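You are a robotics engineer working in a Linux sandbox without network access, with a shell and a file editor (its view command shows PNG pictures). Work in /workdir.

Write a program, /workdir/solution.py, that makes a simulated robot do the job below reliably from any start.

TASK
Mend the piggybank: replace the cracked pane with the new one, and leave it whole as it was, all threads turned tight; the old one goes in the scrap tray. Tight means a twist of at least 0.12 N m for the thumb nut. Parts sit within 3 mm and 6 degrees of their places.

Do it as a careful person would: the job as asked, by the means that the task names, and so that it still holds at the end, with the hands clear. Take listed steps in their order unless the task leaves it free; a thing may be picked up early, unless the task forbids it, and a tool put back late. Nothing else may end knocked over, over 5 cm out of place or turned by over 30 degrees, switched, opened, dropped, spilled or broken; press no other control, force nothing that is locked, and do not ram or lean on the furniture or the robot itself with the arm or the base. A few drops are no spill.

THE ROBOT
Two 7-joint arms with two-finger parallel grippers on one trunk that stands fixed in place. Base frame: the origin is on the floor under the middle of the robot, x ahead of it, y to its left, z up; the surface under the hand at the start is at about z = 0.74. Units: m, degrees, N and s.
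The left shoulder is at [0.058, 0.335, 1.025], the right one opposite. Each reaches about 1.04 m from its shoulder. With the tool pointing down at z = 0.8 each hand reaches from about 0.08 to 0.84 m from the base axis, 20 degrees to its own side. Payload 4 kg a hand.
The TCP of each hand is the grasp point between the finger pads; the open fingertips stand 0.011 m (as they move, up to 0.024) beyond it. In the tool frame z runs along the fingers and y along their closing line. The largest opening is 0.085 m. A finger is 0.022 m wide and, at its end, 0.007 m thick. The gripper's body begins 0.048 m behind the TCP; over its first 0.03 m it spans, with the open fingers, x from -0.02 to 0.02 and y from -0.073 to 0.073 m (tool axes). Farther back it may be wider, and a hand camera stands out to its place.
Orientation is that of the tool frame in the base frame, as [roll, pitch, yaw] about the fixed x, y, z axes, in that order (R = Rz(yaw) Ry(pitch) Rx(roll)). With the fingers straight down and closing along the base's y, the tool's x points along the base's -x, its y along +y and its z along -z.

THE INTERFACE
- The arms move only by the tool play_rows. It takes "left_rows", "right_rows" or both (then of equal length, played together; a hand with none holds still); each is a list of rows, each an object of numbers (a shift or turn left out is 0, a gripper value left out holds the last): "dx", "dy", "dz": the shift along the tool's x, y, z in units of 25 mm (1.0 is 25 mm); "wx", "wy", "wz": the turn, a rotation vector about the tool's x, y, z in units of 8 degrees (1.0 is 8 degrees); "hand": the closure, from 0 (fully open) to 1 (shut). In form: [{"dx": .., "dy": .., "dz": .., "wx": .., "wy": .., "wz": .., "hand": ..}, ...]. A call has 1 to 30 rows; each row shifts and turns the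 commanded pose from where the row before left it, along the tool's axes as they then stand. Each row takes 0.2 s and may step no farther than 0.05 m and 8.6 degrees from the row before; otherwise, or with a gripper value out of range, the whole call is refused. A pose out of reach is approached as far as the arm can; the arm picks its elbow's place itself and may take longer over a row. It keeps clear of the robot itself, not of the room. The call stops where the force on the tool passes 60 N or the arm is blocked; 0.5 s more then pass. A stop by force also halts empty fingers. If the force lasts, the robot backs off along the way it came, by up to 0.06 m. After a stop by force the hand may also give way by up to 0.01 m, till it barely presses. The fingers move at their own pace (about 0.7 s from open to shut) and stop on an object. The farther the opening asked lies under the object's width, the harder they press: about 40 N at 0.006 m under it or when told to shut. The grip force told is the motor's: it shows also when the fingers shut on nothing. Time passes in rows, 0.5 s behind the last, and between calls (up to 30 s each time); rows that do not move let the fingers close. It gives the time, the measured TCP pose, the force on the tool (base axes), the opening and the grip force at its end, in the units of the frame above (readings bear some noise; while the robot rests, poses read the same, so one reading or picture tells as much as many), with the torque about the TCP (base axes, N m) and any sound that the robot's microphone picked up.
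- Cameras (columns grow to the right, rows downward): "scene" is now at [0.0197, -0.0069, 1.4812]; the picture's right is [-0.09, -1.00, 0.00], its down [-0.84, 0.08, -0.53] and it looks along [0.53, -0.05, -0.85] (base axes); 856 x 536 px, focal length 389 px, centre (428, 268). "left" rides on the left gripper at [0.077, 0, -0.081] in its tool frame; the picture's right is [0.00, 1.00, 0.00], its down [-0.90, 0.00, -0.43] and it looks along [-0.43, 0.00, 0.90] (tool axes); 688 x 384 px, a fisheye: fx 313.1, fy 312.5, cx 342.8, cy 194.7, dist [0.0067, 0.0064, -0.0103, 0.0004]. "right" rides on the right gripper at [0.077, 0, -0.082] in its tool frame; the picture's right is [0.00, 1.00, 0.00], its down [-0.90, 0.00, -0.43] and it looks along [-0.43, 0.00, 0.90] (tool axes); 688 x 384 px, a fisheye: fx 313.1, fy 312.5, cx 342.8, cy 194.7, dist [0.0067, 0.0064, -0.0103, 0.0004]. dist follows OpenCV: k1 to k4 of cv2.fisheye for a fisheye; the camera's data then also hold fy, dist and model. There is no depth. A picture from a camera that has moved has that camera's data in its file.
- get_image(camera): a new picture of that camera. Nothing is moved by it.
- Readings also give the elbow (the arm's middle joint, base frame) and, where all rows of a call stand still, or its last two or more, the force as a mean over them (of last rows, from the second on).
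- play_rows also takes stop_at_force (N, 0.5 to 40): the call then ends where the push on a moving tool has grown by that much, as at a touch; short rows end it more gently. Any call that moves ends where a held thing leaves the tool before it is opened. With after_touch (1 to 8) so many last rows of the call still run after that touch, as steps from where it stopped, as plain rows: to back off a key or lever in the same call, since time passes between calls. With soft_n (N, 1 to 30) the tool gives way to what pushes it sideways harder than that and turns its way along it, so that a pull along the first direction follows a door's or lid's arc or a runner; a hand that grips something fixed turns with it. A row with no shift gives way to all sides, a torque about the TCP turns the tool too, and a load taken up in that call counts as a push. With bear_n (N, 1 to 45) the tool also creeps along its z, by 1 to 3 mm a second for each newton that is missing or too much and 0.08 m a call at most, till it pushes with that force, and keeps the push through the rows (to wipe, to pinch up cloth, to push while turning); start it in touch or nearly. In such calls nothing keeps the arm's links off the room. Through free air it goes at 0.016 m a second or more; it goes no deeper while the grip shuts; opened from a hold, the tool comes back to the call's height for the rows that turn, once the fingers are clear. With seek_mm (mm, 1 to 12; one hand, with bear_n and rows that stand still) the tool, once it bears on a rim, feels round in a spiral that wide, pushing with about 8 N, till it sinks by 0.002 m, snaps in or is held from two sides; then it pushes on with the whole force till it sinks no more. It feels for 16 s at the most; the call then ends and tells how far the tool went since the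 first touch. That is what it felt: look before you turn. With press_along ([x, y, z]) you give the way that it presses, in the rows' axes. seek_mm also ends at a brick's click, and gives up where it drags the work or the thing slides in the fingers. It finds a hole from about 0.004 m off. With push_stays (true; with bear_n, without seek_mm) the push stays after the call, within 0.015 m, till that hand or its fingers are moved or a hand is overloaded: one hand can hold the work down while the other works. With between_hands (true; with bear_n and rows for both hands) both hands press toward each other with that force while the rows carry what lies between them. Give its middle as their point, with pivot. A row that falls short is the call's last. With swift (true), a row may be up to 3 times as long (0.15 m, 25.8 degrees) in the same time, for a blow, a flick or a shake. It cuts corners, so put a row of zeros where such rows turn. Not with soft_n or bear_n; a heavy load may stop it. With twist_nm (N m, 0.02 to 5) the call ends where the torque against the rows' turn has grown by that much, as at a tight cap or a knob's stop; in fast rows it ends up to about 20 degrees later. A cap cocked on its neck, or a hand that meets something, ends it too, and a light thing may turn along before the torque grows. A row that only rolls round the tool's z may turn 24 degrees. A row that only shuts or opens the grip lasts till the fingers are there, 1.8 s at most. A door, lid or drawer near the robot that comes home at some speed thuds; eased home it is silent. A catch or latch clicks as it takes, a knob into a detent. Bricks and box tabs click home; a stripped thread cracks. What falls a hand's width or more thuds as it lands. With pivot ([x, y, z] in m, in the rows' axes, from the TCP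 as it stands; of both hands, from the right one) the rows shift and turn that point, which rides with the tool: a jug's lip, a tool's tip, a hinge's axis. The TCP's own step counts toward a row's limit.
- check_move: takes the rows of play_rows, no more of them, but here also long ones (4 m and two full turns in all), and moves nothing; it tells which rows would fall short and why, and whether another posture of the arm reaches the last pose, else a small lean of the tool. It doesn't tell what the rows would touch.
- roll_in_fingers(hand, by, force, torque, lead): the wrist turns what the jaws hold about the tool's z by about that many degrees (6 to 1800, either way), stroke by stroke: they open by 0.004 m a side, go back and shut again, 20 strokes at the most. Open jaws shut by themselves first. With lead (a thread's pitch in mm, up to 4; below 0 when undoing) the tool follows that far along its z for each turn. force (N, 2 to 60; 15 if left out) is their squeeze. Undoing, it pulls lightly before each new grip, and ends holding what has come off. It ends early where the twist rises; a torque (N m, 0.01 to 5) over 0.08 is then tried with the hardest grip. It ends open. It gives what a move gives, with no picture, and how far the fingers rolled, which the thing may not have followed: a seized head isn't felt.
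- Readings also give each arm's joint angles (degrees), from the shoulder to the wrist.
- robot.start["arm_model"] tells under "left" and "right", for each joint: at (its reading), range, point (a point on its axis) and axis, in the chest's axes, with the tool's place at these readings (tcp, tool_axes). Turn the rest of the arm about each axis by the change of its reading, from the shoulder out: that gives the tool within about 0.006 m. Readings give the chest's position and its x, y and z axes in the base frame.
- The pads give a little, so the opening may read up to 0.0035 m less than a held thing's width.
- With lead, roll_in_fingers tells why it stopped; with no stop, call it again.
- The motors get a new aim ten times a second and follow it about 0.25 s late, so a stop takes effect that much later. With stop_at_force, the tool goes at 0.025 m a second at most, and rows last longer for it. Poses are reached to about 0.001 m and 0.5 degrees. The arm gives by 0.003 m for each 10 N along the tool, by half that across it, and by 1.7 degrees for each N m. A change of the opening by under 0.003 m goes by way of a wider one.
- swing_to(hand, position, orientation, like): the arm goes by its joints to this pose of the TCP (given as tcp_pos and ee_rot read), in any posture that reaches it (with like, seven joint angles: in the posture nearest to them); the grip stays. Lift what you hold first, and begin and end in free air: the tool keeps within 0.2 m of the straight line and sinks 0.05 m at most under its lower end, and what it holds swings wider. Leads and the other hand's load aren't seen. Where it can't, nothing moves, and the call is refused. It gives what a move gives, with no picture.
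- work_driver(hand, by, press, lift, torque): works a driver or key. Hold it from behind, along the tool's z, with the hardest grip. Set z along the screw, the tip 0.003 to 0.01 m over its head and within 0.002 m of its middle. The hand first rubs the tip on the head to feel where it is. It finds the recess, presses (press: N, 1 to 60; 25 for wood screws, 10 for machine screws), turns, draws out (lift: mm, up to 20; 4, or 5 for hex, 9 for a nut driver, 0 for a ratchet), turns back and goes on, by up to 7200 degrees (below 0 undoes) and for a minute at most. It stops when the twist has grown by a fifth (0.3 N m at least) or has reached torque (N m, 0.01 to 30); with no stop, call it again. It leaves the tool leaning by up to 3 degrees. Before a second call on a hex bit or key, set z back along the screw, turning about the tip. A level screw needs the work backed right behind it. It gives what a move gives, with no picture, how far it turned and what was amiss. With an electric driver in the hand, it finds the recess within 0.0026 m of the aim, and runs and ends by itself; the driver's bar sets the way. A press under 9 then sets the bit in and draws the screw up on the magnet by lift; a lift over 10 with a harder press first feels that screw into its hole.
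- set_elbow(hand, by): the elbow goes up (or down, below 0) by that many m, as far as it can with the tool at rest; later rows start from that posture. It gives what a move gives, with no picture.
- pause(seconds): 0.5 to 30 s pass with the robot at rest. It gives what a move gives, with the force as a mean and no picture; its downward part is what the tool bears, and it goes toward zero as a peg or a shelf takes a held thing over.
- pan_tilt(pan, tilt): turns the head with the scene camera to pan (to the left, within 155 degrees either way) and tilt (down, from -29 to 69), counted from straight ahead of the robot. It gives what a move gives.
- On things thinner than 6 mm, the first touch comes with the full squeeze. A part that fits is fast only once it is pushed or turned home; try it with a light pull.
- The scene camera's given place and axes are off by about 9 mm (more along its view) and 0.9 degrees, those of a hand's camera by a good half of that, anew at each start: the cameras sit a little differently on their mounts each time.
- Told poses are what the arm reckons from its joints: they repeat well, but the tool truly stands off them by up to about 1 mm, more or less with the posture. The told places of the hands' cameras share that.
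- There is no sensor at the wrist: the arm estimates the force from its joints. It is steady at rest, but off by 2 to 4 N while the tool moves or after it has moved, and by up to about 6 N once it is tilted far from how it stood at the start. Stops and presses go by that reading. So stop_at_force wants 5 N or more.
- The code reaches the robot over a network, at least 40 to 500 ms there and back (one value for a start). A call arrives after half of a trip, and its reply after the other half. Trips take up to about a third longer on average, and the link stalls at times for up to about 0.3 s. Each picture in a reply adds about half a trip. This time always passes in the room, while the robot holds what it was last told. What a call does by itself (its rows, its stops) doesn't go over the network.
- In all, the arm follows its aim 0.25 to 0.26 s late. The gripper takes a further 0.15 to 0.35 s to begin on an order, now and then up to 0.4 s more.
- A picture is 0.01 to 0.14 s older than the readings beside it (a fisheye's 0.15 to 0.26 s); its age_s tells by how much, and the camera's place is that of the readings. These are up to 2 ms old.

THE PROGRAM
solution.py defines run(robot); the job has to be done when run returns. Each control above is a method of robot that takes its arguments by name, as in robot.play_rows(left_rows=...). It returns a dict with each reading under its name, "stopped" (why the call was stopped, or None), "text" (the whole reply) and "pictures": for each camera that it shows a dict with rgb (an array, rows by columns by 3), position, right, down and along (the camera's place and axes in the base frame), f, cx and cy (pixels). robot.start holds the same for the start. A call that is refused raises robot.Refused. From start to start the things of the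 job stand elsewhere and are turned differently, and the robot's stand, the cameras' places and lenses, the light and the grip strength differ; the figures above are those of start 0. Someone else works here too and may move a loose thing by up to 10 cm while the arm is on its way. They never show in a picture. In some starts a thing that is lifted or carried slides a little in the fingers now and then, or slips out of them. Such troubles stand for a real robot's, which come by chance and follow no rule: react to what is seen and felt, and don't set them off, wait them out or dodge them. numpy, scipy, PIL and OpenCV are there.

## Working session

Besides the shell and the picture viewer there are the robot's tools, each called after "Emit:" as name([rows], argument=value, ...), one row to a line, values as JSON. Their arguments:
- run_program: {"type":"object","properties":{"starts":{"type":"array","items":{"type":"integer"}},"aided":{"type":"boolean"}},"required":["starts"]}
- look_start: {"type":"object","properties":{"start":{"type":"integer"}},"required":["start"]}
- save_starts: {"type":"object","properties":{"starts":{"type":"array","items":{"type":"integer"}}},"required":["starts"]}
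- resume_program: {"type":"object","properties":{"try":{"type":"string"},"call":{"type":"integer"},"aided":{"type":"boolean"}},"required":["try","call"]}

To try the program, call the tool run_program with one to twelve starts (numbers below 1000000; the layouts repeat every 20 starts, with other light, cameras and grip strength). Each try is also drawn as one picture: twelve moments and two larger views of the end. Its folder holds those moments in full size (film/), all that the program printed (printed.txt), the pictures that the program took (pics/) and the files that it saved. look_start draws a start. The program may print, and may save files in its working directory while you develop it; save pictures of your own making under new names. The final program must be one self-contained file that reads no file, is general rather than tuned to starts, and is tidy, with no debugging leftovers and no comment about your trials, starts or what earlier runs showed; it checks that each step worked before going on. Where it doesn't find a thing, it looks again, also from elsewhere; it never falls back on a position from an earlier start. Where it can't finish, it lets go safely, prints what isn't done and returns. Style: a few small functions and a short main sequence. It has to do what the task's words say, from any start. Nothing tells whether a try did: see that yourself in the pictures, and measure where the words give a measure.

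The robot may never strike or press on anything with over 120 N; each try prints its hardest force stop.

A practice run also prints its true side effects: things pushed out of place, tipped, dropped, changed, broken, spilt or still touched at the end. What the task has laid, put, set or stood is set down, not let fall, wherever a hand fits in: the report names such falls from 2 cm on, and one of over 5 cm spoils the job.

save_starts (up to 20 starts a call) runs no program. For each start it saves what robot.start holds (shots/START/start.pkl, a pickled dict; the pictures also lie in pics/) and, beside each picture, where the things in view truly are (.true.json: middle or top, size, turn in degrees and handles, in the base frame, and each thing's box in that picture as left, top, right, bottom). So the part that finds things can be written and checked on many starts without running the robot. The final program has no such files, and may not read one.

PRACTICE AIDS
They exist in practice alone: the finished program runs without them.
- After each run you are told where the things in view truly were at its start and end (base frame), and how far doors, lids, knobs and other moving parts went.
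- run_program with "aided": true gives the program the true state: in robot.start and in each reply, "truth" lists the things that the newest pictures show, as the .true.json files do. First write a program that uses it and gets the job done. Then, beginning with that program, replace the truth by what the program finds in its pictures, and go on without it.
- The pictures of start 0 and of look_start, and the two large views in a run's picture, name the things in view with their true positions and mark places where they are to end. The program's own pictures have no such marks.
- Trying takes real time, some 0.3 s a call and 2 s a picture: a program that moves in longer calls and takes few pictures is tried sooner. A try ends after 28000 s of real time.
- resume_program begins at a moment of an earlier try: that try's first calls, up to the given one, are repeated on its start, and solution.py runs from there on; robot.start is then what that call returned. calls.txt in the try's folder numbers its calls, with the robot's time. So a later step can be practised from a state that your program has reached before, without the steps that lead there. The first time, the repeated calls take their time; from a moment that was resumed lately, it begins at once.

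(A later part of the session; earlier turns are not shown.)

Emit:
run_program(starts=[1,2,3,4,5,7,9,12,13,15,18,19], aided=true)

```text
start 1: the program ran to its end; ended at 58 s after 43 calls; force stops 0; side effects: none; picture: runs/005_start1/film.png
truly, at the start (base frame, m): new pane middle [0.418, 0.315, 0.752], turned 76.0 degrees; thumb nut middle [0.638, -0.088, 0.796], turned -90.0 degrees; thumb nut middle [0.638, -0.012, 0.796], turned -90.0 degrees; thumb nut middle [0.562, -0.012, 0.796], turned -90.0 degrees; thumb nut middle [0.562, -0.088, 0.796], turned -90.0 degrees; cracked pane middle [0.6, -0.05, 0.797], turned -90.0 degrees; pig scrap top [0.447, -0.286, 0.744], turned -129.0 degrees; scrap tray middle [0.447, -0.286, 0.754], turned -129.0 degrees; piggy bank middle [0.602, -0.035, 0.773], turned -90.0 degrees
truly, at the end (base frame, m): new pane middle [0.418, 0.315, 0.752], turned 76.0 degrees; thumb nut middle [0.638, -0.088, 0.796], turned -90.0 degrees; thumb nut middle [0.638, -0.012, 0.796], turned -90.0 degrees; thumb nut middle [0.562, -0.012, 0.796], turned -90.0 degrees; thumb nut middle [0.562, -0.088, 0.796], turned -90.0 degrees; cracked pane middle [0.6, -0.05, 0.797], turned -90.0 degrees; pig scrap top [0.447, -0.286, 0.744], turned -129.0 degrees; piggy bank middle [0.602, -0.035, 0.773], turned -90.0 degrees; scrap tray middle [0.447, -0.286, 0.754], turned -129.0 degrees; leaflet middle [0.923, -0.066, 0.873], turned -97.0 degrees
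R t 5.2 cmd [0.6, -0.05, 0.96] pos [0.5994, -0.0504, 0.9602] [-180.0, 0.1, -180.0] F [-0.73, -0.74, -1.7] Tz -0.04 gap 0.0853 0.0 j7 135.3 stop None
R t 8.5 cmd [0.6, -0.05, 0.87] pos [0.5999, -0.0499, 0.8699] [-180.0, -0.1, -135.1] F [-0.22, 0.81, -0.8] Tz 0.05 gap 0.0853 0.1 j7 173.4 stop None
R t 12.1 cmd [0.6, -0.05, 0.87] pos [0.6004, -0.0505, 0.87] [-179.9, -0.1, 169.9] F [0.1, 0.77, 0.29] Tz -0.19 gap 0.0853 0.0 j7 123.7 stop None
R t 15.6 cmd [0.6, -0.05, 0.87] pos [0.6002, -0.0504, 0.8696] [-179.8, 0.0, 115.0] F [0.65, 0.81, -1.92] Tz 0.05 gap 0.0853 0.0 j7 74.0 stop None
R t 19.1 cmd [0.6, -0.05, 0.87] pos [0.6004, -0.0501, 0.8698] [-179.8, 0.0, 60.1] F [0.22, -0.29, -0.04] Tz -0.09 gap 0.0853 0.1 j7 25.5 stop None
roll {} -3 t 23.9 cmd [0.6, -0.05, 0.89] pos [0.6001, -0.05, 0.8906] [-180.0, 0.0, -131.9] F [-0.3, -0.7, -0.8] Tz 0.09 gap 0.0853 0.1 j7 166.6 stop None
[2.1, 69.9, -82.1, 60.2, 68.7, 93.4, 166.6]
roll {} 3 t 26.8 cmd [0.6, -0.05, 0.89] pos [0.6002, -0.0501, 0.8901] [-180.0, 0.1, 59.8] F [0.8, -0.3, -0.4] Tz 0.12 gap 0.0853 0.0 j7 48.4 stop None
[42.2, 50.5, 33.7, 62.6, -26.4, 74.0, 48.4]
refused row 1 steps farther than a row can; nothing moved
refused row 1 steps farther than a row can; nothing moved
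L t 33.3 cmd [0.418, 0.315, 0.92] pos [0.4177, 0.3149, 0.9197] [-179.9, 0.1, -179.8] F [-0.46, 1.9, 1.58] Tz 0.12 gap 0.0853 0.1 j7 153.5 stop None
L t 36.4 cmd [0.418, 0.315, 0.82] pos [0.4181, 0.3146, 0.8197] [-179.8, 0.0, 144.9] F [-1.02, 1.98, -0.19] Tz 0.18 gap 0.0853 0.0 j7 164.6 stop None
L t 39.9 cmd [0.418, 0.315, 0.82] pos [0.4183, 0.315, 0.8195] [-179.8, 0.0, -165.1] F [-0.4, 1.17, 0.37] Tz 0.12 gap 0.0853 0.0 j7 125.0 stop None
L t 43.5 cmd [0.418, 0.315, 0.82] pos [0.418, 0.3148, 0.8196] [-180.0, -0.1, -115.2] F [-0.42, 2.02, 2.34] Tz 0.11 gap 0.0853 0.0 j7 86.8 stop None
L t 47.0 cmd [0.418, 0.315, 0.82] pos [0.4185, 0.3152, 0.8194] [179.8, -0.1, -60.2] F [-1.58, 1.29, -0.58] Tz 0.13 gap 0.0853 0.2 j7 45.9 stop None
L t 52.1 cmd [0.418, 0.315, 0.79] pos [0.4181, 0.3153, 0.7903] [-179.9, 0.0, 179.9] F [-1.34, 0.33, 1.48] Tz 0.15 gap 0.0853 0.1 j7 132.2 stop None
    truth leaflet [([0.923, -0.066, 0.873], -97.0, 0)]

start 2: the program ran to its end; ended at 51 s after 43 calls; force stops 0; side effects: none; picture: runs/005_start2/film.png
truly, at the start (base frame, m): new pane middle [0.524, 0.25, 0.752], turned -42.0 degrees; thumb nut middle [0.588, -0.038, 0.796], turned -90.0 degrees; thumb nut middle [0.588, 0.038, 0.796], turned -90.0 degrees; thumb nut middle [0.512, 0.038, 0.796], turned -90.0 degrees; thumb nut middle [0.512, -0.038, 0.796], turned -90.0 degrees; cracked pane middle [0.55, 0.0, 0.797], turned -90.0 degrees; pig scrap top [0.448, -0.291, 0.744], turned -104.0 degrees; scrap tray middle [0.448, -0.291, 0.754], turned -104.0 degrees; piggy bank middle [0.552, 0.015, 0.773], turned -90.0 degrees; leaflet middle [0.794, 0.047, 0.873], turned -78.0 degrees
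truly, at the end (base frame, m): new pane middle [0.524, 0.25, 0.752], turned -42.0 degrees; thumb nut middle [0.588, -0.038, 0.796], turned -90.0 degrees; thumb nut middle [0.588, 0.038, 0.796], turned -90.0 degrees; thumb nut middle [0.512, 0.038, 0.796], turned -90.0 degrees; thumb nut middle [0.512, -0.038, 0.796], turned -90.0 degrees; cracked pane middle [0.55, 0.0, 0.797], turned -90.0 degrees; pig scrap top [0.448, -0.291, 0.744], turned -104.0 degrees; piggy bank middle [0.552, 0.015, 0.773], turned -90.0 degrees; scrap tray middle [0.448, -0.291, 0.754], turned -104.0 degrees; leaflet middle [0.794, 0.047, 0.873], turned -78.0 degrees
R t 5.4 cmd [0.55, 0.0, 0.96] pos [0.5502, -0.0005, 0.9607] [180.0, 0.0, 180.0] F [-0.58, -0.17, -0.43] Tz 0.08 gap 0.0851 0.0 j7 130.6 stop None
R t 8.2 cmd [0.55, 0.0, 0.87] pos [0.5502, -0.0006, 0.871] [180.0, -0.2, -135.1] F [-0.67, -0.01, 0.77] Tz 0.11 gap 0.0851 0.0 j7 168.1 stop None
R t 11.9 cmd [0.55, 0.0, 0.87] pos [0.5496, 0.0002, 0.8698] [-179.8, -0.2, 170.3] F [-0.18, -1.19, 0.48] Tz 0.02 gap 0.0851 0.1 j7 119.3 stop None
R t 14.9 cmd [0.55, 0.0, 0.87] pos [0.5501, -0.0003, 0.8699] [-179.7, 0.0, 115.2] F [-0.98, -0.6, -0.17] Tz 0.1 gap 0.0851 0.1 j7 70.9 stop None
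R t 17.9 cmd [0.55, 0.0, 0.87] pos [0.5496, -0.0002, 0.8702] [-179.8, 0.1, 59.9] F [-1.04, 0.76, -0.42] Tz 0.15 gap 0.0851 0.0 j7 22.6 stop None
roll {} -3 t 22.0 cmd [0.55, 0.0, 0.89] pos [0.5504, -0.0006, 0.8897] [179.8, -0.2, -131.8] F [-1.2, 0.7, 0.4] Tz 0.1 gap 0.0851 0.1 j7 157.1 stop None
[6.3, 70.3, -84.7, 65.0, 69.7, 93.8, 157.1]
roll {} 3 t 24.7 cmd [0.55, 0.0, 0.89] pos [0.5499, -0.0001, 0.8903] [-180.0, -0.3, 59.7] F [-1.4, 0.0, 0.5] Tz 0.06 gap 0.0851 0.0 j7 41.6 stop None
[48.8, 47.4, 31.1, 68.2, -24.0, 70.3, 41.6]
refused row 1 steps farther than a row can; nothing moved
refused row 1 steps farther than a row can; nothing moved
L t 30.4 cmd [0.524, 0.25, 0.92] pos [0.5243, 0.2495, 0.9202] [-180.0, 0.0, -179.9] F [0.83, -0.06, 2.62] Tz 0.05 gap 0.0851 0.0 j7 158.9 stop None
L t 33.0 cmd [0.524, 0.25, 0.82] pos [0.524, 0.2491, 0.8201] [-179.7, 0.1, 145.1] F [1.25, 0.01, 1.45] Tz 0.01 gap 0.0851 0.0 j7 174.8 stop None
L t 36.0 cmd [0.524, 0.25, 0.82] pos [0.5243, 0.2496, 0.8199] [179.8, -0.1, -165.2] F [1.27, 0.29, 0.48] Tz 0.01 gap 0.0851 0.1 j7 131.4 stop None
L t 39.0 cmd [0.524, 0.25, 0.82] pos [0.5245, 0.2491, 0.8199] [179.8, 0.0, -115.0] F [2.57, 0.07, 1.31] Tz 0.0 gap 0.0851 0.2 j7 91.1 stop None
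L t 42.0 cmd [0.524, 0.25, 0.82] pos [0.5244, 0.2496, 0.8199] [179.8, -0.1, -59.9] F [1.61, -0.47, 1.65] Tz -0.01 gap 0.0851 0.0 j7 47.7 stop None
L t 46.5 cmd [0.524, 0.25, 0.79] pos [0.5241, 0.2493, 0.79] [180.0, 0.1, 180.0] F [1.35, -0.1, 0.85] Tz 0.06 gap 0.0851 0.0 j7 140.3 stop None
    truth leaflet [([0.794, 0.047, 0.873], -78.0, 0)]

start 3: the program ran to its end; ended at 53 s after 43 calls; force stops 0; side effects: none; picture: runs/005_start3/film.png
truly, at the start (base frame, m): new pane middle [0.577, 0.275, 0.752], turned -85.0 degrees; thumb nut middle [0.638, -0.038, 0.796], turned -90.0 degrees; thumb nut middle [0.638, 0.038, 0.796], turned -90.0 degrees; thumb nut middle [0.562, 0.038, 0.796], turned -90.0 degrees; thumb nut middle [0.562, -0.038, 0.796], turned -90.0 degrees; cracked pane middle [0.6, 0.0, 0.797], turned -90.0 degrees; pig scrap top [0.604, -0.195, 0.744], turned -89.0 degrees; scrap tray middle [0.604, -0.195, 0.754], turned -89.0 degrees; piggy bank middle [0.602, 0.015, 0.773], turned -90.0 degrees; leaflet middle [0.854, 0.111, 0.873], turned -90.0 degrees
truly, at the end (base frame, m): new pane middle [0.577, 0.275, 0.752], turned -85.0 degrees; thumb nut middle [0.638, -0.038, 0.796], turned -90.0 degrees; thumb nut middle [0.638, 0.038, 0.796], turned -90.0 degrees; thumb nut middle [0.562, 0.038, 0.796], turned -90.0 degrees; thumb nut middle [0.562, -0.038, 0.796], turned -90.0 degrees; cracked pane middle [0.6, 0.0, 0.797], turned -90.0 degrees; pig scrap top [0.604, -0.195, 0.744], turned -89.0 degrees; piggy bank middle [0.602, 0.015, 0.773], turned -90.0 degrees; scrap tray middle [0.604, -0.195, 0.754], turned -89.0 degrees; leaflet middle [0.854, 0.111, 0.873], turned -90.0 degrees
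R t 6.4 cmd [0.6, 0.0, 0.96] pos [0.5997, -0.0002, 0.9605] [-180.0, 0.0, -180.0] F [-0.03, -0.03, 1.27] Tz 0.07 gap 0.0853 0.2 j7 133.4 stop None
R t 9.3 cmd [0.6, 0.0, 0.87] pos [0.5996, -0.0, 0.8708] [-180.0, -0.2, -135.2] F [0.35, -0.83, 1.56] Tz -0.04 gap 0.0853 0.1 j7 172.2 stop None
R t 12.5 cmd [0.6, 0.0, 0.87] pos [0.5994, 0.0004, 0.87] [-179.9, -0.2, 170.0] F [0.74, 0.74, 1.13] Tz 0.14 gap 0.0853 0.0 j7 120.9 stop None
R t 15.6 cmd [0.6, 0.0, 0.87] pos [0.5996, 0.0001, 0.8704] [-179.8, 0.2, 115.0] F [0.35, -0.03, 1.59] Tz 0.06 gap 0.0853 0.1 j7 70.7 stop None
R t 18.7 cmd [0.6, 0.0, 0.87] pos [0.5994, 0.0001, 0.8701] [180.0, 0.2, 59.9] F [-0.79, -0.44, 1.63] Tz 0.23 gap 0.0853 0.0 j7 20.9 stop None
roll {} -3 t 23.1 cmd [0.6, 0.0, 0.89] pos [0.5999, 0.0001, 0.8914] [179.8, 0.1, -132.2] F [0.4, 0.1, 0.9] Tz 0.16 gap 0.0853 0.1 j7 166.4 stop None
[9.2, 71.4, -82.4, 52.5, 70.4, 95.2, 166.4]
roll {} 3 t 26.2 cmd [0.6, 0.0, 0.89] pos [0.5999, 0.0006, 0.8906] [-179.8, -0.1, 59.7] F [0.9, -0.7, 0.9] Tz 0.04 gap 0.0853 0.1 j7 42.1 stop None
[43.7, 53.7, 31.7, 54.8, -25.9, 77.5, 42.1]
refused row 1 steps farther than a row can; nothing moved
refused row 1 steps farther than a row can; nothing moved
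L t 32.2 cmd [0.577, 0.275, 0.92] pos [0.5777, 0.2749, 0.9204] [180.0, 0.0, -180.0] F [-0.73, -0.88, 0.09] Tz 0.19 gap 0.0853 0.0 j7 141.5 stop None
L t 34.9 cmd [0.577, 0.275, 0.82] pos [0.5776, 0.2746, 0.8205] [179.9, 0.0, 145.2] F [-1.17, -1.27, 1.99] Tz 0.21 gap 0.0853 0.0 j7 167.2 stop None
L t 38.0 cmd [0.577, 0.275, 0.82] pos [0.5776, 0.2744, 0.8201] [-180.0, 0.0, -165.1] F [-0.28, -0.84, -1.35] Tz 0.11 gap 0.0853 0.1 j7 123.1 stop None
L t 41.2 cmd [0.577, 0.275, 0.82] pos [0.5778, 0.2752, 0.8198] [179.8, 0.1, -115.1] F [0.14, -1.54, 0.68] Tz 0.08 gap 0.0853 0.1 j7 79.8 stop None
L t 44.3 cmd [0.577, 0.275, 0.82] pos [0.5772, 0.2748, 0.8207] [-180.0, 0.2, -59.9] F [0.03, -0.42, 0.12] Tz 0.29 gap 0.0853 0.1 j7 34.0 stop None
L t 49.0 cmd [0.577, 0.275, 0.79] pos [0.5773, 0.2754, 0.7905] [-179.9, 0.1, -179.9] F [-1.02, -0.98, 0.12] Tz 0.24 gap 0.0853 0.1 j7 134.3 stop None
    truth leaflet [([0.854, 0.111, 0.873], -90.0, 0)]

start 4: the program ran to its end; ended at 55 s after 43 calls; force stops 0; side effects: none; picture: runs/005_start4/film.png
truly, at the start (base frame, m): new pane middle [0.628, 0.351, 0.752], turned -2.0 degrees; thumb nut middle [0.638, 0.062, 0.796], turned -90.0 degrees; thumb nut middle [0.638, 0.138, 0.796], turned -90.0 degrees; thumb nut middle [0.562, 0.138, 0.796], turned -90.0 degrees; thumb nut middle [0.562, 0.062, 0.796], turned -90.0 degrees; cracked pane middle [0.6, 0.1, 0.797], turned -90.0 degrees; pig scrap top [0.619, -0.166, 0.744], turned -60.0 degrees; piggy bank middle [0.602, 0.115, 0.773], turned -90.0 degrees; scrap tray middle [0.619, -0.166, 0.754], turned -60.0 degrees
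truly, at the end (base frame, m): new pane middle [0.628, 0.351, 0.752], turned -2.0 degrees; thumb nut middle [0.638, 0.062, 0.796], turned -90.0 degrees; thumb nut middle [0.638, 0.138, 0.796], turned -90.0 degrees; thumb nut middle [0.562, 0.138, 0.796], turned -90.0 degrees; thumb nut middle [0.562, 0.062, 0.796], turned -90.0 degrees; cracked pane middle [0.6, 0.1, 0.797], turned -90.0 degrees; pig scrap top [0.619, -0.166, 0.744], turned -60.0 degrees; scrap tray middle [0.619, -0.166, 0.754], turned -60.0 degrees; piggy bank middle [0.602, 0.115, 0.773], turned -90.0 degrees
R t 5.5 cmd [0.6, 0.1, 0.96] pos [0.6009, 0.0997, 0.9596] [180.0, 0.0, -180.0] F [-0.51, 1.51, -0.55] Tz 0.02 gap 0.0852 0.1 j7 139.9 stop None
R t 8.9 cmd [0.6, 0.1, 0.87] pos [0.6006, 0.0994, 0.8695] [179.9, -0.1, -135.0] F [0.17, 1.8, -0.62] Tz -0.14 gap 0.0852 0.2 j7 175.6 stop None
R t 12.3 cmd [0.6, 0.1, 0.87] pos [0.6007, 0.1001, 0.8697] [-179.8, -0.1, 169.9] F [0.77, 1.46, -0.87] Tz -0.11 gap 0.0852 0.0 j7 122.3 stop None
R t 15.7 cmd [0.6, 0.1, 0.87] pos [0.6008, 0.0998, 0.87] [179.7, -0.2, 114.9] F [-0.74, 0.02, -1.1] Tz -0.02 gap 0.0852 0.1 j7 69.1 stop None
R t 19.1 cmd [0.6, 0.1, 0.87] pos [0.6004, 0.0994, 0.8702] [-180.0, -0.1, 60.0] F [-0.15, 2.78, -2.68] Tz -0.13 gap 0.0852 0.1 j7 15.7 stop None
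roll {} -3 t 24.2 cmd [0.6, 0.1, 0.89] pos [0.6014, 0.0998, 0.8898] [179.8, 0.0, -131.9] F [1.1, 1.8, -1.9] Tz -0.21 gap 0.0852 0.0 j7 174.9 stop None
[27.7, 72.5, -69.4, 27.1, 63.7, 96.6, 174.9]
roll {} 3 t 27.6 cmd [0.6, 0.1, 0.89] pos [0.6007, 0.0998, 0.8895] [-179.8, -0.1, 59.9] F [1.3, 0.3, -1.3] Tz -0.09 gap 0.0852 0.0 j7 30.9 stop None
[46.2, 64.8, 36.4, 29.9, -32.7, 90.4, 30.9]
refused row 1 steps farther than a row can; nothing moved
refused row 1 steps farther than a row can; nothing moved
L t 33.8 cmd [0.628, 0.351, 0.92] pos [0.6281, 0.3506, 0.9204] [180.0, -0.1, -180.0] F [0.79, 2.0, 0.45] Tz -0.09 gap 0.0852 0.0 j7 -160.0 stop None
L t 36.7 cmd [0.628, 0.351, 0.82] pos [0.6279, 0.3508, 0.8205] [179.9, 0.2, 144.9] F [0.02, 1.52, 0.01] Tz -0.05 gap 0.0852 0.0 j7 -126.1 stop None
L t 40.1 cmd [0.628, 0.351, 0.82] pos [0.6279, 0.3507, 0.8202] [179.9, 0.2, -164.8] F [0.97, 0.34, -0.56] Tz -0.06 gap 0.0852 0.0 j7 -169.2 stop None
L t 43.5 cmd [0.628, 0.351, 0.82] pos [0.6282, 0.3494, 0.82] [180.0, 0.1, -136.3] F [-0.39, -0.77, 0.54] Tz -0.14 gap 0.0852 0.0 j7 -175.4 stop None
L t 45.7 cmd [0.628, 0.351, 0.82] pos [0.6282, 0.3495, 0.82] [179.9, 0.1, -136.3] F [-0.43, -0.69, 0.28] Tz -0.14 gap 0.0852 0.1 j7 -175.4 stop None
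L t 50.6 cmd [0.628, 0.351, 0.79] pos [0.6277, 0.3497, 0.7898] [180.0, -0.1, 103.8] F [0.38, -0.89, 0.7] Tz -0.13 gap 0.0852 0.0 j7 -55.8 stop None
    truth leaflet []

start 5: the program ran to its end; ended at 53 s after 43 calls; force stops 0; side effects: none; picture: runs/005_start5/film.png
truly, at the start (base frame, m): new pane middle [0.516, 0.111, 0.752], turned -105.0 degrees; thumb nut middle [0.638, -0.138, 0.796], turned -90.0 degrees; thumb nut middle [0.638, -0.062, 0.796], turned -90.0 degrees; thumb nut middle [0.562, -0.062, 0.796], turned -90.0 degrees; thumb nut middle [0.562, -0.138, 0.796], turned -90.0 degrees; cracked pane middle [0.6, -0.1, 0.797], turned -90.0 degrees; pig scrap top [0.58, -0.449, 0.744], turned -86.0 degrees; piggy bank middle [0.602, -0.085, 0.773], turned -90.0 degrees; scrap tray middle [0.58, -0.449, 0.754], turned -86.0 degrees
truly, at the end (base frame, m): new pane middle [0.516, 0.111, 0.752], turned -105.0 degrees; thumb nut middle [0.638, -0.138, 0.796], turned -90.0 degrees; thumb nut middle [0.638, -0.062, 0.796], turned -90.0 degrees; thumb nut middle [0.562, -0.062, 0.796], turned -90.0 degrees; thumb nut middle [0.562, -0.138, 0.796], turned -90.0 degrees; cracked pane middle [0.6, -0.1, 0.797], turned -90.0 degrees; pig scrap top [0.58, -0.449, 0.744], turned -86.0 degrees; piggy bank middle [0.602, -0.085, 0.773], turned -90.0 degrees; scrap tray middle [0.58, -0.449, 0.754], turned -86.0 degrees; leaflet middle [0.9, -0.21, 0.873], turned -77.0 degrees
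R t 5.7 cmd [0.6, -0.1, 0.96] pos [0.5996, -0.0999, 0.9596] [180.0, 0.1, -180.0] F [1.25, 1.63, 1.11] Tz 0.01 gap 0.0853 0.1 j7 128.5 stop None
R t 8.6 cmd [0.6, -0.1, 0.87] pos [0.5994, -0.0996, 0.87] [-179.8, 0.0, -135.0] F [0.15, 0.89, 0.11] Tz -0.05 gap 0.0853 0.1 j7 166.2 stop None
R t 11.8 cmd [0.6, -0.1, 0.87] pos [0.6, -0.0998, 0.8699] [180.0, 0.0, 169.9] F [-0.36, 0.47, 1.32] Tz 0.09 gap 0.0853 0.0 j7 114.8 stop None
R t 14.9 cmd [0.6, -0.1, 0.87] pos [0.5999, -0.0999, 0.8701] [-179.8, 0.0, 115.2] F [-0.53, 1.18, -0.28] Tz -0.06 gap 0.0853 0.1 j7 63.3 stop None
R t 18.0 cmd [0.6, -0.1, 0.87] pos [0.5997, -0.0996, 0.8695] [179.8, -0.1, 59.9] F [-0.82, 0.62, 1.38] Tz 0.05 gap 0.0853 0.0 j7 7.5 stop None
roll {} -3 t 22.6 cmd [0.6, -0.1, 0.89] pos [0.5997, -0.1002, 0.8894] [179.7, -0.1, -132.0] F [1.0, 0.7, 1.6] Tz -0.06 gap 0.0853 0.1 j7 165.9 stop None
[171.6, -72.7, 89.2, 69.4, 73.7, 96.8, 165.9]
roll {} 3 t 26.1 cmd [0.6, -0.1, 0.89] pos [0.5999, -0.0998, 0.8901] [-179.8, -0.1, 59.5] F [0.7, 1.5, 1.4] Tz -0.07 gap 0.0853 0.0 j7 5.4 stop None
[173.7, -60.1, 113.2, 69.4, 53.4, 81.7, 5.4]
refused row 1 steps farther than a row can; nothing moved
refused row 1 steps farther than a row can; nothing moved
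L t 32.3 cmd [0.516, 0.111, 0.92] pos [0.5153, 0.1112, 0.9197] [-180.0, -0.1, -180.0] F [-0.89, -1.49, -0.28] Tz -0.02 gap 0.0853 0.1 j7 143.7 stop None
L t 35.0 cmd [0.516, 0.111, 0.82] pos [0.5159, 0.1111, 0.82] [179.9, -0.2, 145.0] F [-0.78, -0.97, -1.5] Tz -0.18 gap 0.0853 0.1 j7 166.8 stop None
L t 38.3 cmd [0.516, 0.111, 0.82] pos [0.5162, 0.1109, 0.8194] [179.8, 0.1, -165.0] F [-0.01, -0.53, -1.91] Tz -0.07 gap 0.0853 0.0 j7 125.6 stop None
L t 41.4 cmd [0.516, 0.111, 0.82] pos [0.5161, 0.111, 0.82] [-179.9, 0.1, -115.2] F [-0.53, -1.86, -1.79] Tz -0.04 gap 0.0853 0.0 j7 85.9 stop None
L t 44.5 cmd [0.516, 0.111, 0.82] pos [0.5163, 0.1112, 0.8205] [179.9, 0.0, -60.3] F [-1.53, -0.96, -1.34] Tz -0.21 gap 0.0853 0.1 j7 42.6 stop None
L t 49.2 cmd [0.516, 0.111, 0.79] pos [0.5158, 0.1114, 0.7899] [-179.9, 0.2, -179.9] F [-0.48, -0.98, -2.7] Tz -0.15 gap 0.0853 0.1 j7 135.9 stop None
    truth leaflet [([0.9, -0.21, 0.873], -77.0, 0)]

start 7: the program ran to its end; ended at 49 s after 43 calls; force stops 0; side effects: none; picture: runs/005_start7/film.png
truly, at the start (base frame, m): new pane middle [0.621, 0.326, 0.752], turned -133.0 degrees; thumb nut middle [0.638, -0.088, 0.796], turned -90.0 degrees; thumb nut middle [0.638, -0.012, 0.796], turned -90.0 degrees; thumb nut middle [0.562, -0.012, 0.796], turned -90.0 degrees; thumb nut middle [0.562, -0.088, 0.796], turned -90.0 degrees; cracked pane middle [0.6, -0.05, 0.797], turned -90.0 degrees; pig scrap top [0.465, -0.368, 0.744], turned -114.0 degrees; piggy bank middle [0.602, -0.035, 0.773], turned -90.0 degrees; scrap tray middle [0.465, -0.368, 0.754], turned -114.0 degrees
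truly, at the end (base frame, m): new pane middle [0.621, 0.326, 0.752], turned -133.0 degrees; thumb nut middle [0.638, -0.088, 0.796], turned -90.0 degrees; thumb nut middle [0.638, -0.012, 0.796], turned -90.0 degrees; thumb nut middle [0.562, -0.012, 0.796], turned -90.0 degrees; thumb nut middle [0.562, -0.088, 0.796], turned -90.0 degrees; cracked pane middle [0.6, -0.05, 0.797], turned -90.0 degrees; pig scrap top [0.465, -0.368, 0.744], turned -114.0 degrees; piggy bank middle [0.602, -0.035, 0.773], turned -90.0 degrees; scrap tray middle [0.465, -0.368, 0.754], turned -114.0 degrees; leaflet middle [0.916, 0.083, 0.873], turned -108.0 degrees
R t 4.9 cmd [0.6, -0.05, 0.96] pos [0.5997, -0.0507, 0.9603] [-180.0, 0.1, -179.9] F [0.06, 1.48, -0.52] Tz 0.2 gap 0.0851 0.1 j7 134.5 stop None
R t 7.5 cmd [0.6, -0.05, 0.87] pos [0.5998, -0.0503, 0.8702] [-179.7, 0.1, -134.8] F [1.92, 1.96, 0.53] Tz 0.02 gap 0.0851 0.0 j7 172.6 stop None
R t 10.4 cmd [0.6, -0.05, 0.87] pos [0.5997, -0.0504, 0.87] [-179.8, 0.0, 170.0] F [1.63, 0.02, -0.06] Tz 0.14 gap 0.0851 0.1 j7 121.8 stop None
R t 13.3 cmd [0.6, -0.05, 0.87] pos [0.6001, -0.0503, 0.8701] [179.8, 0.2, 115.0] F [1.16, 1.13, 1.51] Tz 0.14 gap 0.0851 0.0 j7 72.5 stop None
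R t 16.2 cmd [0.6, -0.05, 0.87] pos [0.5999, -0.0507, 0.8702] [-179.9, -0.1, 60.2] F [2.31, 1.89, 0.88] Tz 0.05 gap 0.0851 0.0 j7 24.2 stop None
roll {} -3 t 20.4 cmd [0.6, -0.05, 0.89] pos [0.6006, -0.0504, 0.89] [179.8, -0.2, -131.9] F [1.4, 0.1, 0.2] Tz 0.21 gap 0.0851 0.0 j7 166.0 stop None
[2.0, 71.7, -85.7, 59.8, 71.8, 95.6, 166.0]
roll {} 3 t 23.1 cmd [0.6, -0.05, 0.89] pos [0.6004, -0.0499, 0.8901] [-180.0, 0.1, 59.7] F [1.5, 0.6, -1.4] Tz 0.1 gap 0.0851 0.0 j7 46.1 stop None
[40.3, 49.8, 29.1, 62.4, -22.8, 73.1, 46.1]
refused row 1 steps farther than a row can; nothing moved
refused row 1 steps farther than a row can; nothing moved
L t 28.6 cmd [0.621, 0.326, 0.92] pos [0.6207, 0.3257, 0.9196] [-180.0, 0.0, -180.0] F [-0.68, 0.25, 1.46] Tz -0.12 gap 0.0851 0.0 j7 156.9 stop None
L t 31.3 cmd [0.621, 0.326, 0.82] pos [0.6208, 0.3257, 0.8196] [-179.9, 0.1, 145.2] F [-1.32, 1.11, -0.07] Tz -0.02 gap 0.0851 0.1 j7 175.2 stop None
L t 34.1 cmd [0.621, 0.326, 0.82] pos [0.6207, 0.3257, 0.8197] [179.9, 0.1, -165.0] F [-0.46, 1.4, 0.49] Tz -0.11 gap 0.0851 0.1 j7 128.9 stop None
L t 37.0 cmd [0.621, 0.326, 0.82] pos [0.6208, 0.3263, 0.8201] [180.0, 0.2, -115.0] F [-0.15, 0.87, 0.27] Tz -0.26 gap 0.0851 0.1 j7 83.7 stop None
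L t 39.9 cmd [0.621, 0.326, 0.82] pos [0.621, 0.3261, 0.8199] [-180.0, 0.1, -60.2] F [-0.31, -0.24, -1.05] Tz -0.06 gap 0.0851 0.1 j7 36.5 stop None
L t 44.4 cmd [0.621, 0.326, 0.79] pos [0.6206, 0.3261, 0.7899] [179.9, -0.1, -180.0] F [-0.84, -0.39, -0.64] Tz -0.09 gap 0.0851 0.1 j7 141.7 stop None
    truth leaflet [([0.916, 0.083, 0.873], -108.0, 0)]

start 9: the program ran to its end; ended at 56 s after 43 calls; force stops 0; side effects: none; picture: runs/005_start9/film.png
truly, at the start (base frame, m): new pane middle [0.471, 0.284, 0.752], turned 83.0 degrees; thumb nut middle [0.638, 0.012, 0.796], turned -90.0 degrees; thumb nut middle [0.638, 0.088, 0.796], turned -90.0 degrees; thumb nut middle [0.562, 0.088, 0.796], turned -90.0 degrees; thumb nut middle [0.562, 0.012, 0.796], turned -90.0 degrees; cracked pane middle [0.6, 0.05, 0.797], turned -90.0 degrees; pig scrap top [0.537, -0.24, 0.744], turned -55.0 degrees; piggy bank middle [0.602, 0.065, 0.773], turned -90.0 degrees; scrap tray middle [0.537, -0.24, 0.754], turned -55.0 degrees
truly, at the end (base frame, m): new pane middle [0.471, 0.284, 0.752], turned 83.0 degrees; thumb nut middle [0.638, 0.012, 0.796], turned -90.0 degrees; thumb nut middle [0.638, 0.088, 0.796], turned -90.0 degrees; thumb nut middle [0.562, 0.088, 0.796], turned -90.0 degrees; thumb nut middle [0.562, 0.012, 0.796], turned -90.0 degrees; cracked pane middle [0.6, 0.05, 0.797], turned -90.0 degrees; pig scrap top [0.537, -0.24, 0.744], turned -55.0 degrees; piggy bank middle [0.602, 0.065, 0.773], turned -90.0 degrees; scrap tray middle [0.537, -0.24, 0.754], turned -55.0 degrees; leaflet middle [0.885, 0.152, 0.873], turned -79.0 degrees
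R t 5.7 cmd [0.6, 0.05, 0.96] pos [0.5996, 0.0497, 0.9598] [179.9, 0.1, 180.0] F [-0.4, 0.06, -2.61] Tz -0.01 gap 0.0851 0.1 j7 134.8 stop None
R t 8.9 cmd [0.6, 0.05, 0.87] pos [0.5995, 0.0495, 0.87] [180.0, -0.2, -135.3] F [-1.32, 0.87, -0.17] Tz -0.07 gap 0.0851 0.1 j7 174.0 stop None
R t 12.5 cmd [0.6, 0.05, 0.87] pos [0.5995, 0.0494, 0.87] [-179.9, 0.0, 169.9] F [-0.15, 0.74, -2.14] Tz 0.02 gap 0.0851 0.1 j7 122.5 stop None
R t 15.9 cmd [0.6, 0.05, 0.87] pos [0.5994, 0.0495, 0.8703] [179.9, 0.1, 114.9] F [0.56, 0.99, -2.69] Tz -0.01 gap 0.0851 0.1 j7 71.1 stop None
R t 19.3 cmd [0.6, 0.05, 0.87] pos [0.5995, 0.05, 0.8698] [-179.9, 0.1, 60.0] F [1.16, -1.94, -2.73] Tz 0.04 gap 0.0851 0.0 j7 20.5 stop None
roll {} -3 t 24.0 cmd [0.6, 0.05, 0.89] pos [0.5992, 0.0493, 0.89] [179.7, 0.0, -132.0] F [-0.3, -0.2, -3.7] Tz -0.06 gap 0.0851 0.1 j7 169.5 stop None
[17.6, 70.4, -74.0, 42.7, 64.9, 93.9, 169.5]
roll {} 3 t 27.1 cmd [0.6, 0.05, 0.89] pos [0.599, 0.0501, 0.8897] [-179.8, 0.0, 59.9] F [-0.7, 0.0, -2.6] Tz -0.05 gap 0.0851 0.1 j7 38.9 stop None
[47.4, 59.1, 38.8, 45.0, -32.9, 83.8, 38.9]
refused row 1 steps farther than a row can; nothing moved
refused row 1 steps farther than a row can; nothing moved
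L t 33.6 cmd [0.471, 0.284, 0.92] pos [0.4703, 0.284, 0.9201] [-180.0, 0.0, -179.9] F [-0.64, -0.54, 1.4] Tz -0.15 gap 0.0851 0.0 j7 163.1 stop None
L t 36.5 cmd [0.471, 0.284, 0.82] pos [0.4709, 0.2839, 0.8202] [180.0, -0.1, 145.2] F [-0.56, -0.44, 0.72] Tz 0.02 gap 0.0851 0.0 j7 173.4 stop None
L t 39.9 cmd [0.471, 0.284, 0.82] pos [0.4712, 0.2837, 0.8205] [179.9, 0.1, -165.1] F [-1.09, -0.23, 0.45] Tz -0.03 gap 0.0851 0.0 j7 131.2 stop None
L t 43.3 cmd [0.471, 0.284, 0.82] pos [0.471, 0.2841, 0.8197] [-179.8, 0.2, -115.3] F [-0.79, -1.09, 0.66] Tz 0.01 gap 0.0851 0.0 j7 92.3 stop None
L t 46.7 cmd [0.471, 0.284, 0.82] pos [0.4712, 0.284, 0.82] [179.9, 0.0, -59.9] F [-1.26, 0.53, 0.81] Tz 0.04 gap 0.0851 0.1 j7 49.8 stop None
L t 51.6 cmd [0.471, 0.284, 0.79] pos [0.471, 0.2837, 0.7903] [-179.9, -0.1, 179.9] F [-2.66, 0.22, 0.63] Tz -0.1 gap 0.0851 0.1 j7 139.2 stop None
    truth leaflet [([0.885, 0.152, 0.873], -79.0, 0)]

start 12: the program ran to its end; ended at 57 s after 43 calls; force stops 0; side effects: none; picture: runs/005_start12/film.png
truly, at the start (base frame, m): new pane middle [0.561, 0.278, 0.752], turned -39.0 degrees; thumb nut middle [0.638, 0.012, 0.796], turned -90.0 degrees; thumb nut middle [0.638, 0.088, 0.796], turned -90.0 degrees; thumb nut middle [0.562, 0.088, 0.796], turned -90.0 degrees; thumb nut middle [0.562, 0.012, 0.796], turned -90.0 degrees; cracked pane middle [0.6, 0.05, 0.797], turned -90.0 degrees; pig scrap top [0.62, -0.255, 0.744], turned -100.0 degrees; scrap tray middle [0.62, -0.255, 0.754], turned -100.0 degrees; piggy bank middle [0.602, 0.065, 0.773], turned -90.0 degrees
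truly, at the end (base frame, m): new pane middle [0.561, 0.278, 0.752], turned -39.0 degrees; thumb nut middle [0.638, 0.012, 0.796], turned -90.0 degrees; thumb nut middle [0.638, 0.088, 0.796], turned -90.0 degrees; thumb nut middle [0.562, 0.088, 0.796], turned -90.0 degrees; thumb nut middle [0.562, 0.012, 0.796], turned -90.0 degrees; cracked pane middle [0.6, 0.05, 0.797], turned -90.0 degrees; pig scrap top [0.62, -0.255, 0.744], turned -100.0 degrees; piggy bank middle [0.602, 0.065, 0.773], turned -90.0 degrees; leaflet middle [0.855, 0.103, 0.873], turned -106.0 degrees; scrap tray middle [0.62, -0.255, 0.754], turned -100.0 degrees
R t 5.5 cmd [0.6, 0.05, 0.96] pos [0.5997, 0.0489, 0.9597] [179.8, 0.0, -179.8] F [0.97, -0.58, 0.33] Tz 0.0 gap 0.0852 0.0 j7 136.4 stop None
R t 8.8 cmd [0.6, 0.05, 0.87] pos [0.6, 0.0501, 0.8703] [-179.9, -0.2, -135.0] F [1.43, 1.48, -0.19] Tz 0.06 gap 0.0852 0.0 j7 176.0 stop None
R t 12.3 cmd [0.6, 0.05, 0.87] pos [0.5999, 0.0498, 0.8701] [179.9, 0.1, 170.0] F [-0.78, 0.83, -0.95] Tz -0.11 gap 0.0852 0.1 j7 124.3 stop None
R t 15.7 cmd [0.6, 0.05, 0.87] pos [0.6, 0.0497, 0.8698] [-179.8, 0.0, 115.1] F [-0.81, 0.49, -0.92] Tz 0.07 gap 0.0852 0.0 j7 73.5 stop None
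R t 19.2 cmd [0.6, 0.05, 0.87] pos [0.6, 0.0497, 0.8699] [-179.9, 0.1, 59.9] F [-0.02, 0.33, 0.38] Tz 0.04 gap 0.0852 0.0 j7 22.4 stop None
roll {} -3 t 23.9 cmd [0.6, 0.05, 0.89] pos [0.5998, 0.0497, 0.8904] [-180.0, 0.0, -131.9] F [0.1, -0.3, 0.7] Tz -0.07 gap 0.0852 0.0 j7 169.1 stop None
[17.6, 71.3, -76.8, 42.5, 67.8, 95.1, 169.1]
roll {} 3 t 27.2 cmd [0.6, 0.05, 0.89] pos [0.5995, 0.0503, 0.8901] [-180.0, -0.1, 60.0] F [2.1, -0.3, 0.5] Tz 0.11 gap 0.0852 0.0 j7 38.0 stop None
[46.7, 58.5, 35.8, 45.1, -30.2, 82.9, 38.0]
refused row 1 steps farther than a row can; nothing moved
refused row 1 steps farther than a row can; nothing moved
L t 33.9 cmd [0.561, 0.278, 0.92] pos [0.5603, 0.2774, 0.9203] [-180.0, 0.1, -179.9] F [-0.32, -0.1, 0.22] Tz 0.02 gap 0.0852 0.0 j7 145.3 stop None
L t 36.9 cmd [0.561, 0.278, 0.82] pos [0.5605, 0.2772, 0.8207] [179.9, 0.0, 144.9] F [-0.18, 0.98, 0.12] Tz -0.15 gap 0.0852 0.0 j7 170.3 stop None
L t 40.4 cmd [0.561, 0.278, 0.82] pos [0.5611, 0.2776, 0.8201] [179.8, 0.0, -165.3] F [-0.29, 0.56, -0.25] Tz -0.01 gap 0.0852 0.0 j7 127.6 stop None
L t 43.9 cmd [0.561, 0.278, 0.82] pos [0.5612, 0.2776, 0.8198] [179.8, -0.1, -115.3] F [-1.3, 0.33, -0.19] Tz 0.0 gap 0.0852 0.0 j7 85.7 stop None
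L t 47.3 cmd [0.561, 0.278, 0.82] pos [0.5609, 0.2777, 0.8203] [179.7, -0.1, -60.2] F [-0.51, 0.74, -0.66] Tz 0.05 gap 0.0852 0.1 j7 41.2 stop None
L t 52.4 cmd [0.561, 0.278, 0.79] pos [0.5612, 0.2774, 0.7904] [180.0, 0.1, -180.0] F [-0.09, -0.55, 0.5] Tz 0.13 gap 0.0852 0.1 j7 138.1 stop None
    truth leaflet [([0.855, 0.103, 0.873], -106.0, 0)]

start 13: the program ran to its end; ended at 56 s after 43 calls; force stops 0; side effects: none; picture: runs/005_start13/film.png
truly, at the start (base frame, m): new pane middle [0.309, 0.272, 0.752], turned 38.0 degrees; thumb nut middle [0.588, -0.038, 0.796], turned -90.0 degrees; thumb nut middle [0.588, 0.038, 0.796], turned -90.0 degrees; thumb nut middle [0.512, 0.038, 0.796], turned -90.0 degrees; thumb nut middle [0.512, -0.038, 0.796], turned -90.0 degrees; cracked pane middle [0.55, 0.0, 0.797], turned -90.0 degrees; pig scrap top [0.453, -0.251, 0.744], turned -86.0 degrees; scrap tray middle [0.453, -0.251, 0.754], turned -86.0 degrees; piggy bank middle [0.552, 0.015, 0.773], turned -90.0 degrees
truly, at the end (base frame, m): new pane middle [0.309, 0.272, 0.752], turned 38.0 degrees; thumb nut middle [0.588, -0.038, 0.796], turned -90.0 degrees; thumb nut middle [0.588, 0.038, 0.796], turned -90.0 degrees; thumb nut middle [0.512, 0.038, 0.796], turned -90.0 degrees; thumb nut middle [0.512, -0.038, 0.796], turned -90.0 degrees; cracked pane middle [0.55, 0.0, 0.797], turned -90.0 degrees; pig scrap top [0.453, -0.251, 0.744], turned -86.0 degrees; piggy bank middle [0.552, 0.015, 0.773], turned -90.0 degrees; scrap tray middle [0.453, -0.251, 0.754], turned -86.0 degrees; leaflet middle [0.833, 0.012, 0.873], turned -106.0 degrees
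R t 5.9 cmd [0.55, 0.0, 0.96] pos [0.5497, -0.0003, 0.96] [-180.0, 0.1, -180.0] F [0.94, 1.45, -1.74] Tz -0.07 gap 0.0851 0.0 j7 123.9 stop None
R t 9.0 cmd [0.55, 0.0, 0.87] pos [0.5504, -0.0006, 0.8698] [-180.0, -0.1, -135.3] F [-0.52, 1.01, 0.43] Tz -0.02 gap 0.0851 0.0 j7 161.2 stop None
R t 12.3 cmd [0.55, 0.0, 0.87] pos [0.5506, 0.0003, 0.8693] [-179.9, -0.1, 169.9] F [0.29, 1.37, 0.42] Tz -0.07 gap 0.0851 0.1 j7 110.9 stop None
R t 15.7 cmd [0.55, 0.0, 0.87] pos [0.5504, -0.0003, 0.8702] [-179.9, -0.1, 115.0] F [0.57, 1.71, -1.35] Tz -0.09 gap 0.0851 0.1 j7 62.1 stop None
R t 19.1 cmd [0.55, 0.0, 0.87] pos [0.5502, -0.0004, 0.8697] [-179.9, -0.1, 60.0] F [0.31, 2.2, -0.62] Tz -0.29 gap 0.0851 0.1 j7 12.9 stop None
roll {} -3 t 23.7 cmd [0.55, 0.0, 0.89] pos [0.5508, -0.0004, 0.8903] [179.7, 0.1, -132.0] F [-0.8, 2.1, -2.9] Tz -0.11 gap 0.0851 0.0 j7 156.5 stop None
[6.1, 70.9, -86.1, 65.3, 70.8, 94.4, 156.5]
roll {} 3 t 26.6 cmd [0.55, 0.0, 0.89] pos [0.5506, -0.0003, 0.8899] [180.0, -0.3, 59.8] F [0.6, 1.8, 0.5] Tz -0.11 gap 0.0851 0.0 j7 41.0 stop None
[48.0, 47.2, 29.5, 68.1, -22.8, 70.0, 41.0]
refused row 1 steps farther than a row can; nothing moved
refused row 1 steps farther than a row can; nothing moved
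L t 32.9 cmd [0.309, 0.272, 0.92] pos [0.3091, 0.2718, 0.9201] [-180.0, 0.0, 180.0] F [1.82, -0.04, 1.95] Tz 0.01 gap 0.0851 0.2 j7 163.8 stop None
L t 35.9 cmd [0.309, 0.272, 0.82] pos [0.3085, 0.2717, 0.8197] [180.0, 0.0, 144.9] F [-0.06, -0.15, 2.01] Tz 0.01 gap 0.0851 0.1 j7 167.0 stop None
L t 39.2 cmd [0.309, 0.272, 0.82] pos [0.3088, 0.2722, 0.8204] [180.0, 0.0, -165.2] F [0.74, -0.27, 0.68] Tz -0.05 gap 0.0851 0.0 j7 128.0 stop None
L t 42.5 cmd [0.309, 0.272, 0.82] pos [0.3088, 0.2721, 0.8202] [-179.8, 0.1, -115.0] F [1.84, -1.08, 1.69] Tz -0.02 gap 0.0851 0.2 j7 90.9 stop None
L t 46.0 cmd [0.309, 0.272, 0.82] pos [0.3089, 0.2717, 0.8199] [180.0, -0.1, -60.2] F [1.09, -0.62, 1.99] Tz -0.02 gap 0.0851 0.0 j7 52.5 stop None
L t 51.0 cmd [0.309, 0.272, 0.79] pos [0.309, 0.272, 0.7902] [-179.9, 0.0, 180.0] F [2.24, 0.0, 2.23] Tz -0.01 gap 0.0851 0.1 j7 128.8 stop None
    truth leaflet [([0.833, 0.012, 0.873], -106.0, 0)]

start 15: the program ran to its end; ended at 65 s after 43 calls; force stops 0; side effects: none; picture: runs/005_start15/film.png
truly, at the start (base frame, m): new pane middle [0.616, 0.31, 0.752], turned 50.0 degrees; thumb nut middle [0.638, 0.012, 0.796], turned -90.0 degrees; thumb nut middle [0.638, 0.088, 0.796], turned -90.0 degrees; thumb nut middle [0.562, 0.088, 0.796], turned -90.0 degrees; thumb nut middle [0.562, 0.012, 0.796], turned -90.0 degrees; cracked pane middle [0.6, 0.05, 0.797], turned -90.0 degrees; pig scrap top [0.547, -0.274, 0.744], turned -70.0 degrees; scrap tray middle [0.547, -0.274, 0.754], turned -70.0 degrees; piggy bank middle [0.602, 0.065, 0.773], turned -90.0 degrees
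truly, at the end (base frame, m): new pane middle [0.616, 0.31, 0.752], turned 50.0 degrees; thumb nut middle [0.638, 0.012, 0.796], turned -90.0 degrees; thumb nut middle [0.638, 0.088, 0.796], turned -90.0 degrees; thumb nut middle [0.562, 0.088, 0.796], turned -90.0 degrees; thumb nut middle [0.562, 0.012, 0.796], turned -90.0 degrees; cracked pane middle [0.6, 0.05, 0.797], turned -90.0 degrees; pig scrap top [0.547, -0.274, 0.744], turned -70.0 degrees; piggy bank middle [0.602, 0.065, 0.773], turned -90.0 degrees; scrap tray middle [0.547, -0.274, 0.754], turned -70.0 degrees; leaflet middle [0.865, 0.12, 0.873], turned -81.0 degrees
R t 6.2 cmd [0.6, 0.05, 0.96] pos [0.5995, 0.0492, 0.96] [180.0, 0.0, -180.0] F [-1.0, -0.4, 1.5] Tz -0.08 gap 0.0851 0.1 j7 133.8 stop None
R t 10.0 cmd [0.6, 0.05, 0.87] pos [0.5998, 0.0494, 0.8698] [-180.0, -0.3, -135.1] F [-1.23, -0.39, 0.69] Tz 0.05 gap 0.0851 0.0 j7 173.2 stop None
R t 14.1 cmd [0.6, 0.05, 0.87] pos [0.5999, 0.0496, 0.8696] [-179.9, 0.0, 170.0] F [-0.9, -0.56, 0.9] Tz 0.02 gap 0.0851 0.0 j7 120.8 stop None
R t 18.1 cmd [0.6, 0.05, 0.87] pos [0.5995, 0.0491, 0.8697] [179.9, 0.0, 114.9] F [-0.08, -1.24, 1.89] Tz -0.05 gap 0.0851 0.1 j7 69.3 stop None
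R t 22.1 cmd [0.6, 0.05, 0.87] pos [0.5996, 0.0491, 0.8693] [-179.9, -0.1, 59.9] F [0.14, -0.33, -0.71] Tz 0.04 gap 0.0851 0.1 j7 18.5 stop None
roll {} -3 t 27.5 cmd [0.6, 0.05, 0.89] pos [0.5998, 0.0486, 0.8887] [179.7, 0.0, -132.2] F [-1.0, -0.1, 1.2] Tz -0.04 gap 0.0851 0.1 j7 168.8 stop None
[17.3, 71.7, -77.7, 42.7, 68.4, 95.4, 168.8]
roll {} 3 t 30.8 cmd [0.6, 0.05, 0.89] pos [0.5995, 0.0497, 0.8902] [-179.8, 0.0, 59.7] F [-0.3, 0.3, -0.8] Tz 0.03 gap 0.0851 0.0 j7 37.2 stop None
[46.0, 58.4, 34.0, 44.9, -28.9, 82.9, 37.2]
refused row 1 steps farther than a row can; nothing moved
refused row 1 steps farther than a row can; nothing moved
L t 37.9 cmd [0.616, 0.31, 0.92] pos [0.6159, 0.3101, 0.9201] [180.0, 0.1, -180.0] F [-1.27, -0.27, -0.07] Tz -0.05 gap 0.0851 0.0 j7 138.8 stop None
L t 41.5 cmd [0.616, 0.31, 0.82] pos [0.6161, 0.3099, 0.8205] [-179.8, -0.1, 145.1] F [-0.11, -1.73, 0.0] Tz -0.08 gap 0.0851 0.1 j7 168.5 stop None
L t 45.5 cmd [0.616, 0.31, 0.82] pos [0.6162, 0.3101, 0.8196] [179.9, -0.1, -165.0] F [-1.62, -0.87, 0.57] Tz -0.13 gap 0.0851 0.0 j7 120.3 stop None
L t 49.5 cmd [0.616, 0.31, 0.82] pos [0.6162, 0.3103, 0.8199] [-179.9, 0.0, -115.0] F [-1.01, -0.99, 1.61] Tz -0.19 gap 0.0851 0.2 j7 73.2 stop None
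L t 53.4 cmd [0.616, 0.31, 0.82] pos [0.6165, 0.3097, 0.8199] [179.9, 0.1, -60.0] F [-0.52, 0.23, 0.82] Tz -0.18 gap 0.0851 0.2 j7 22.6 stop None
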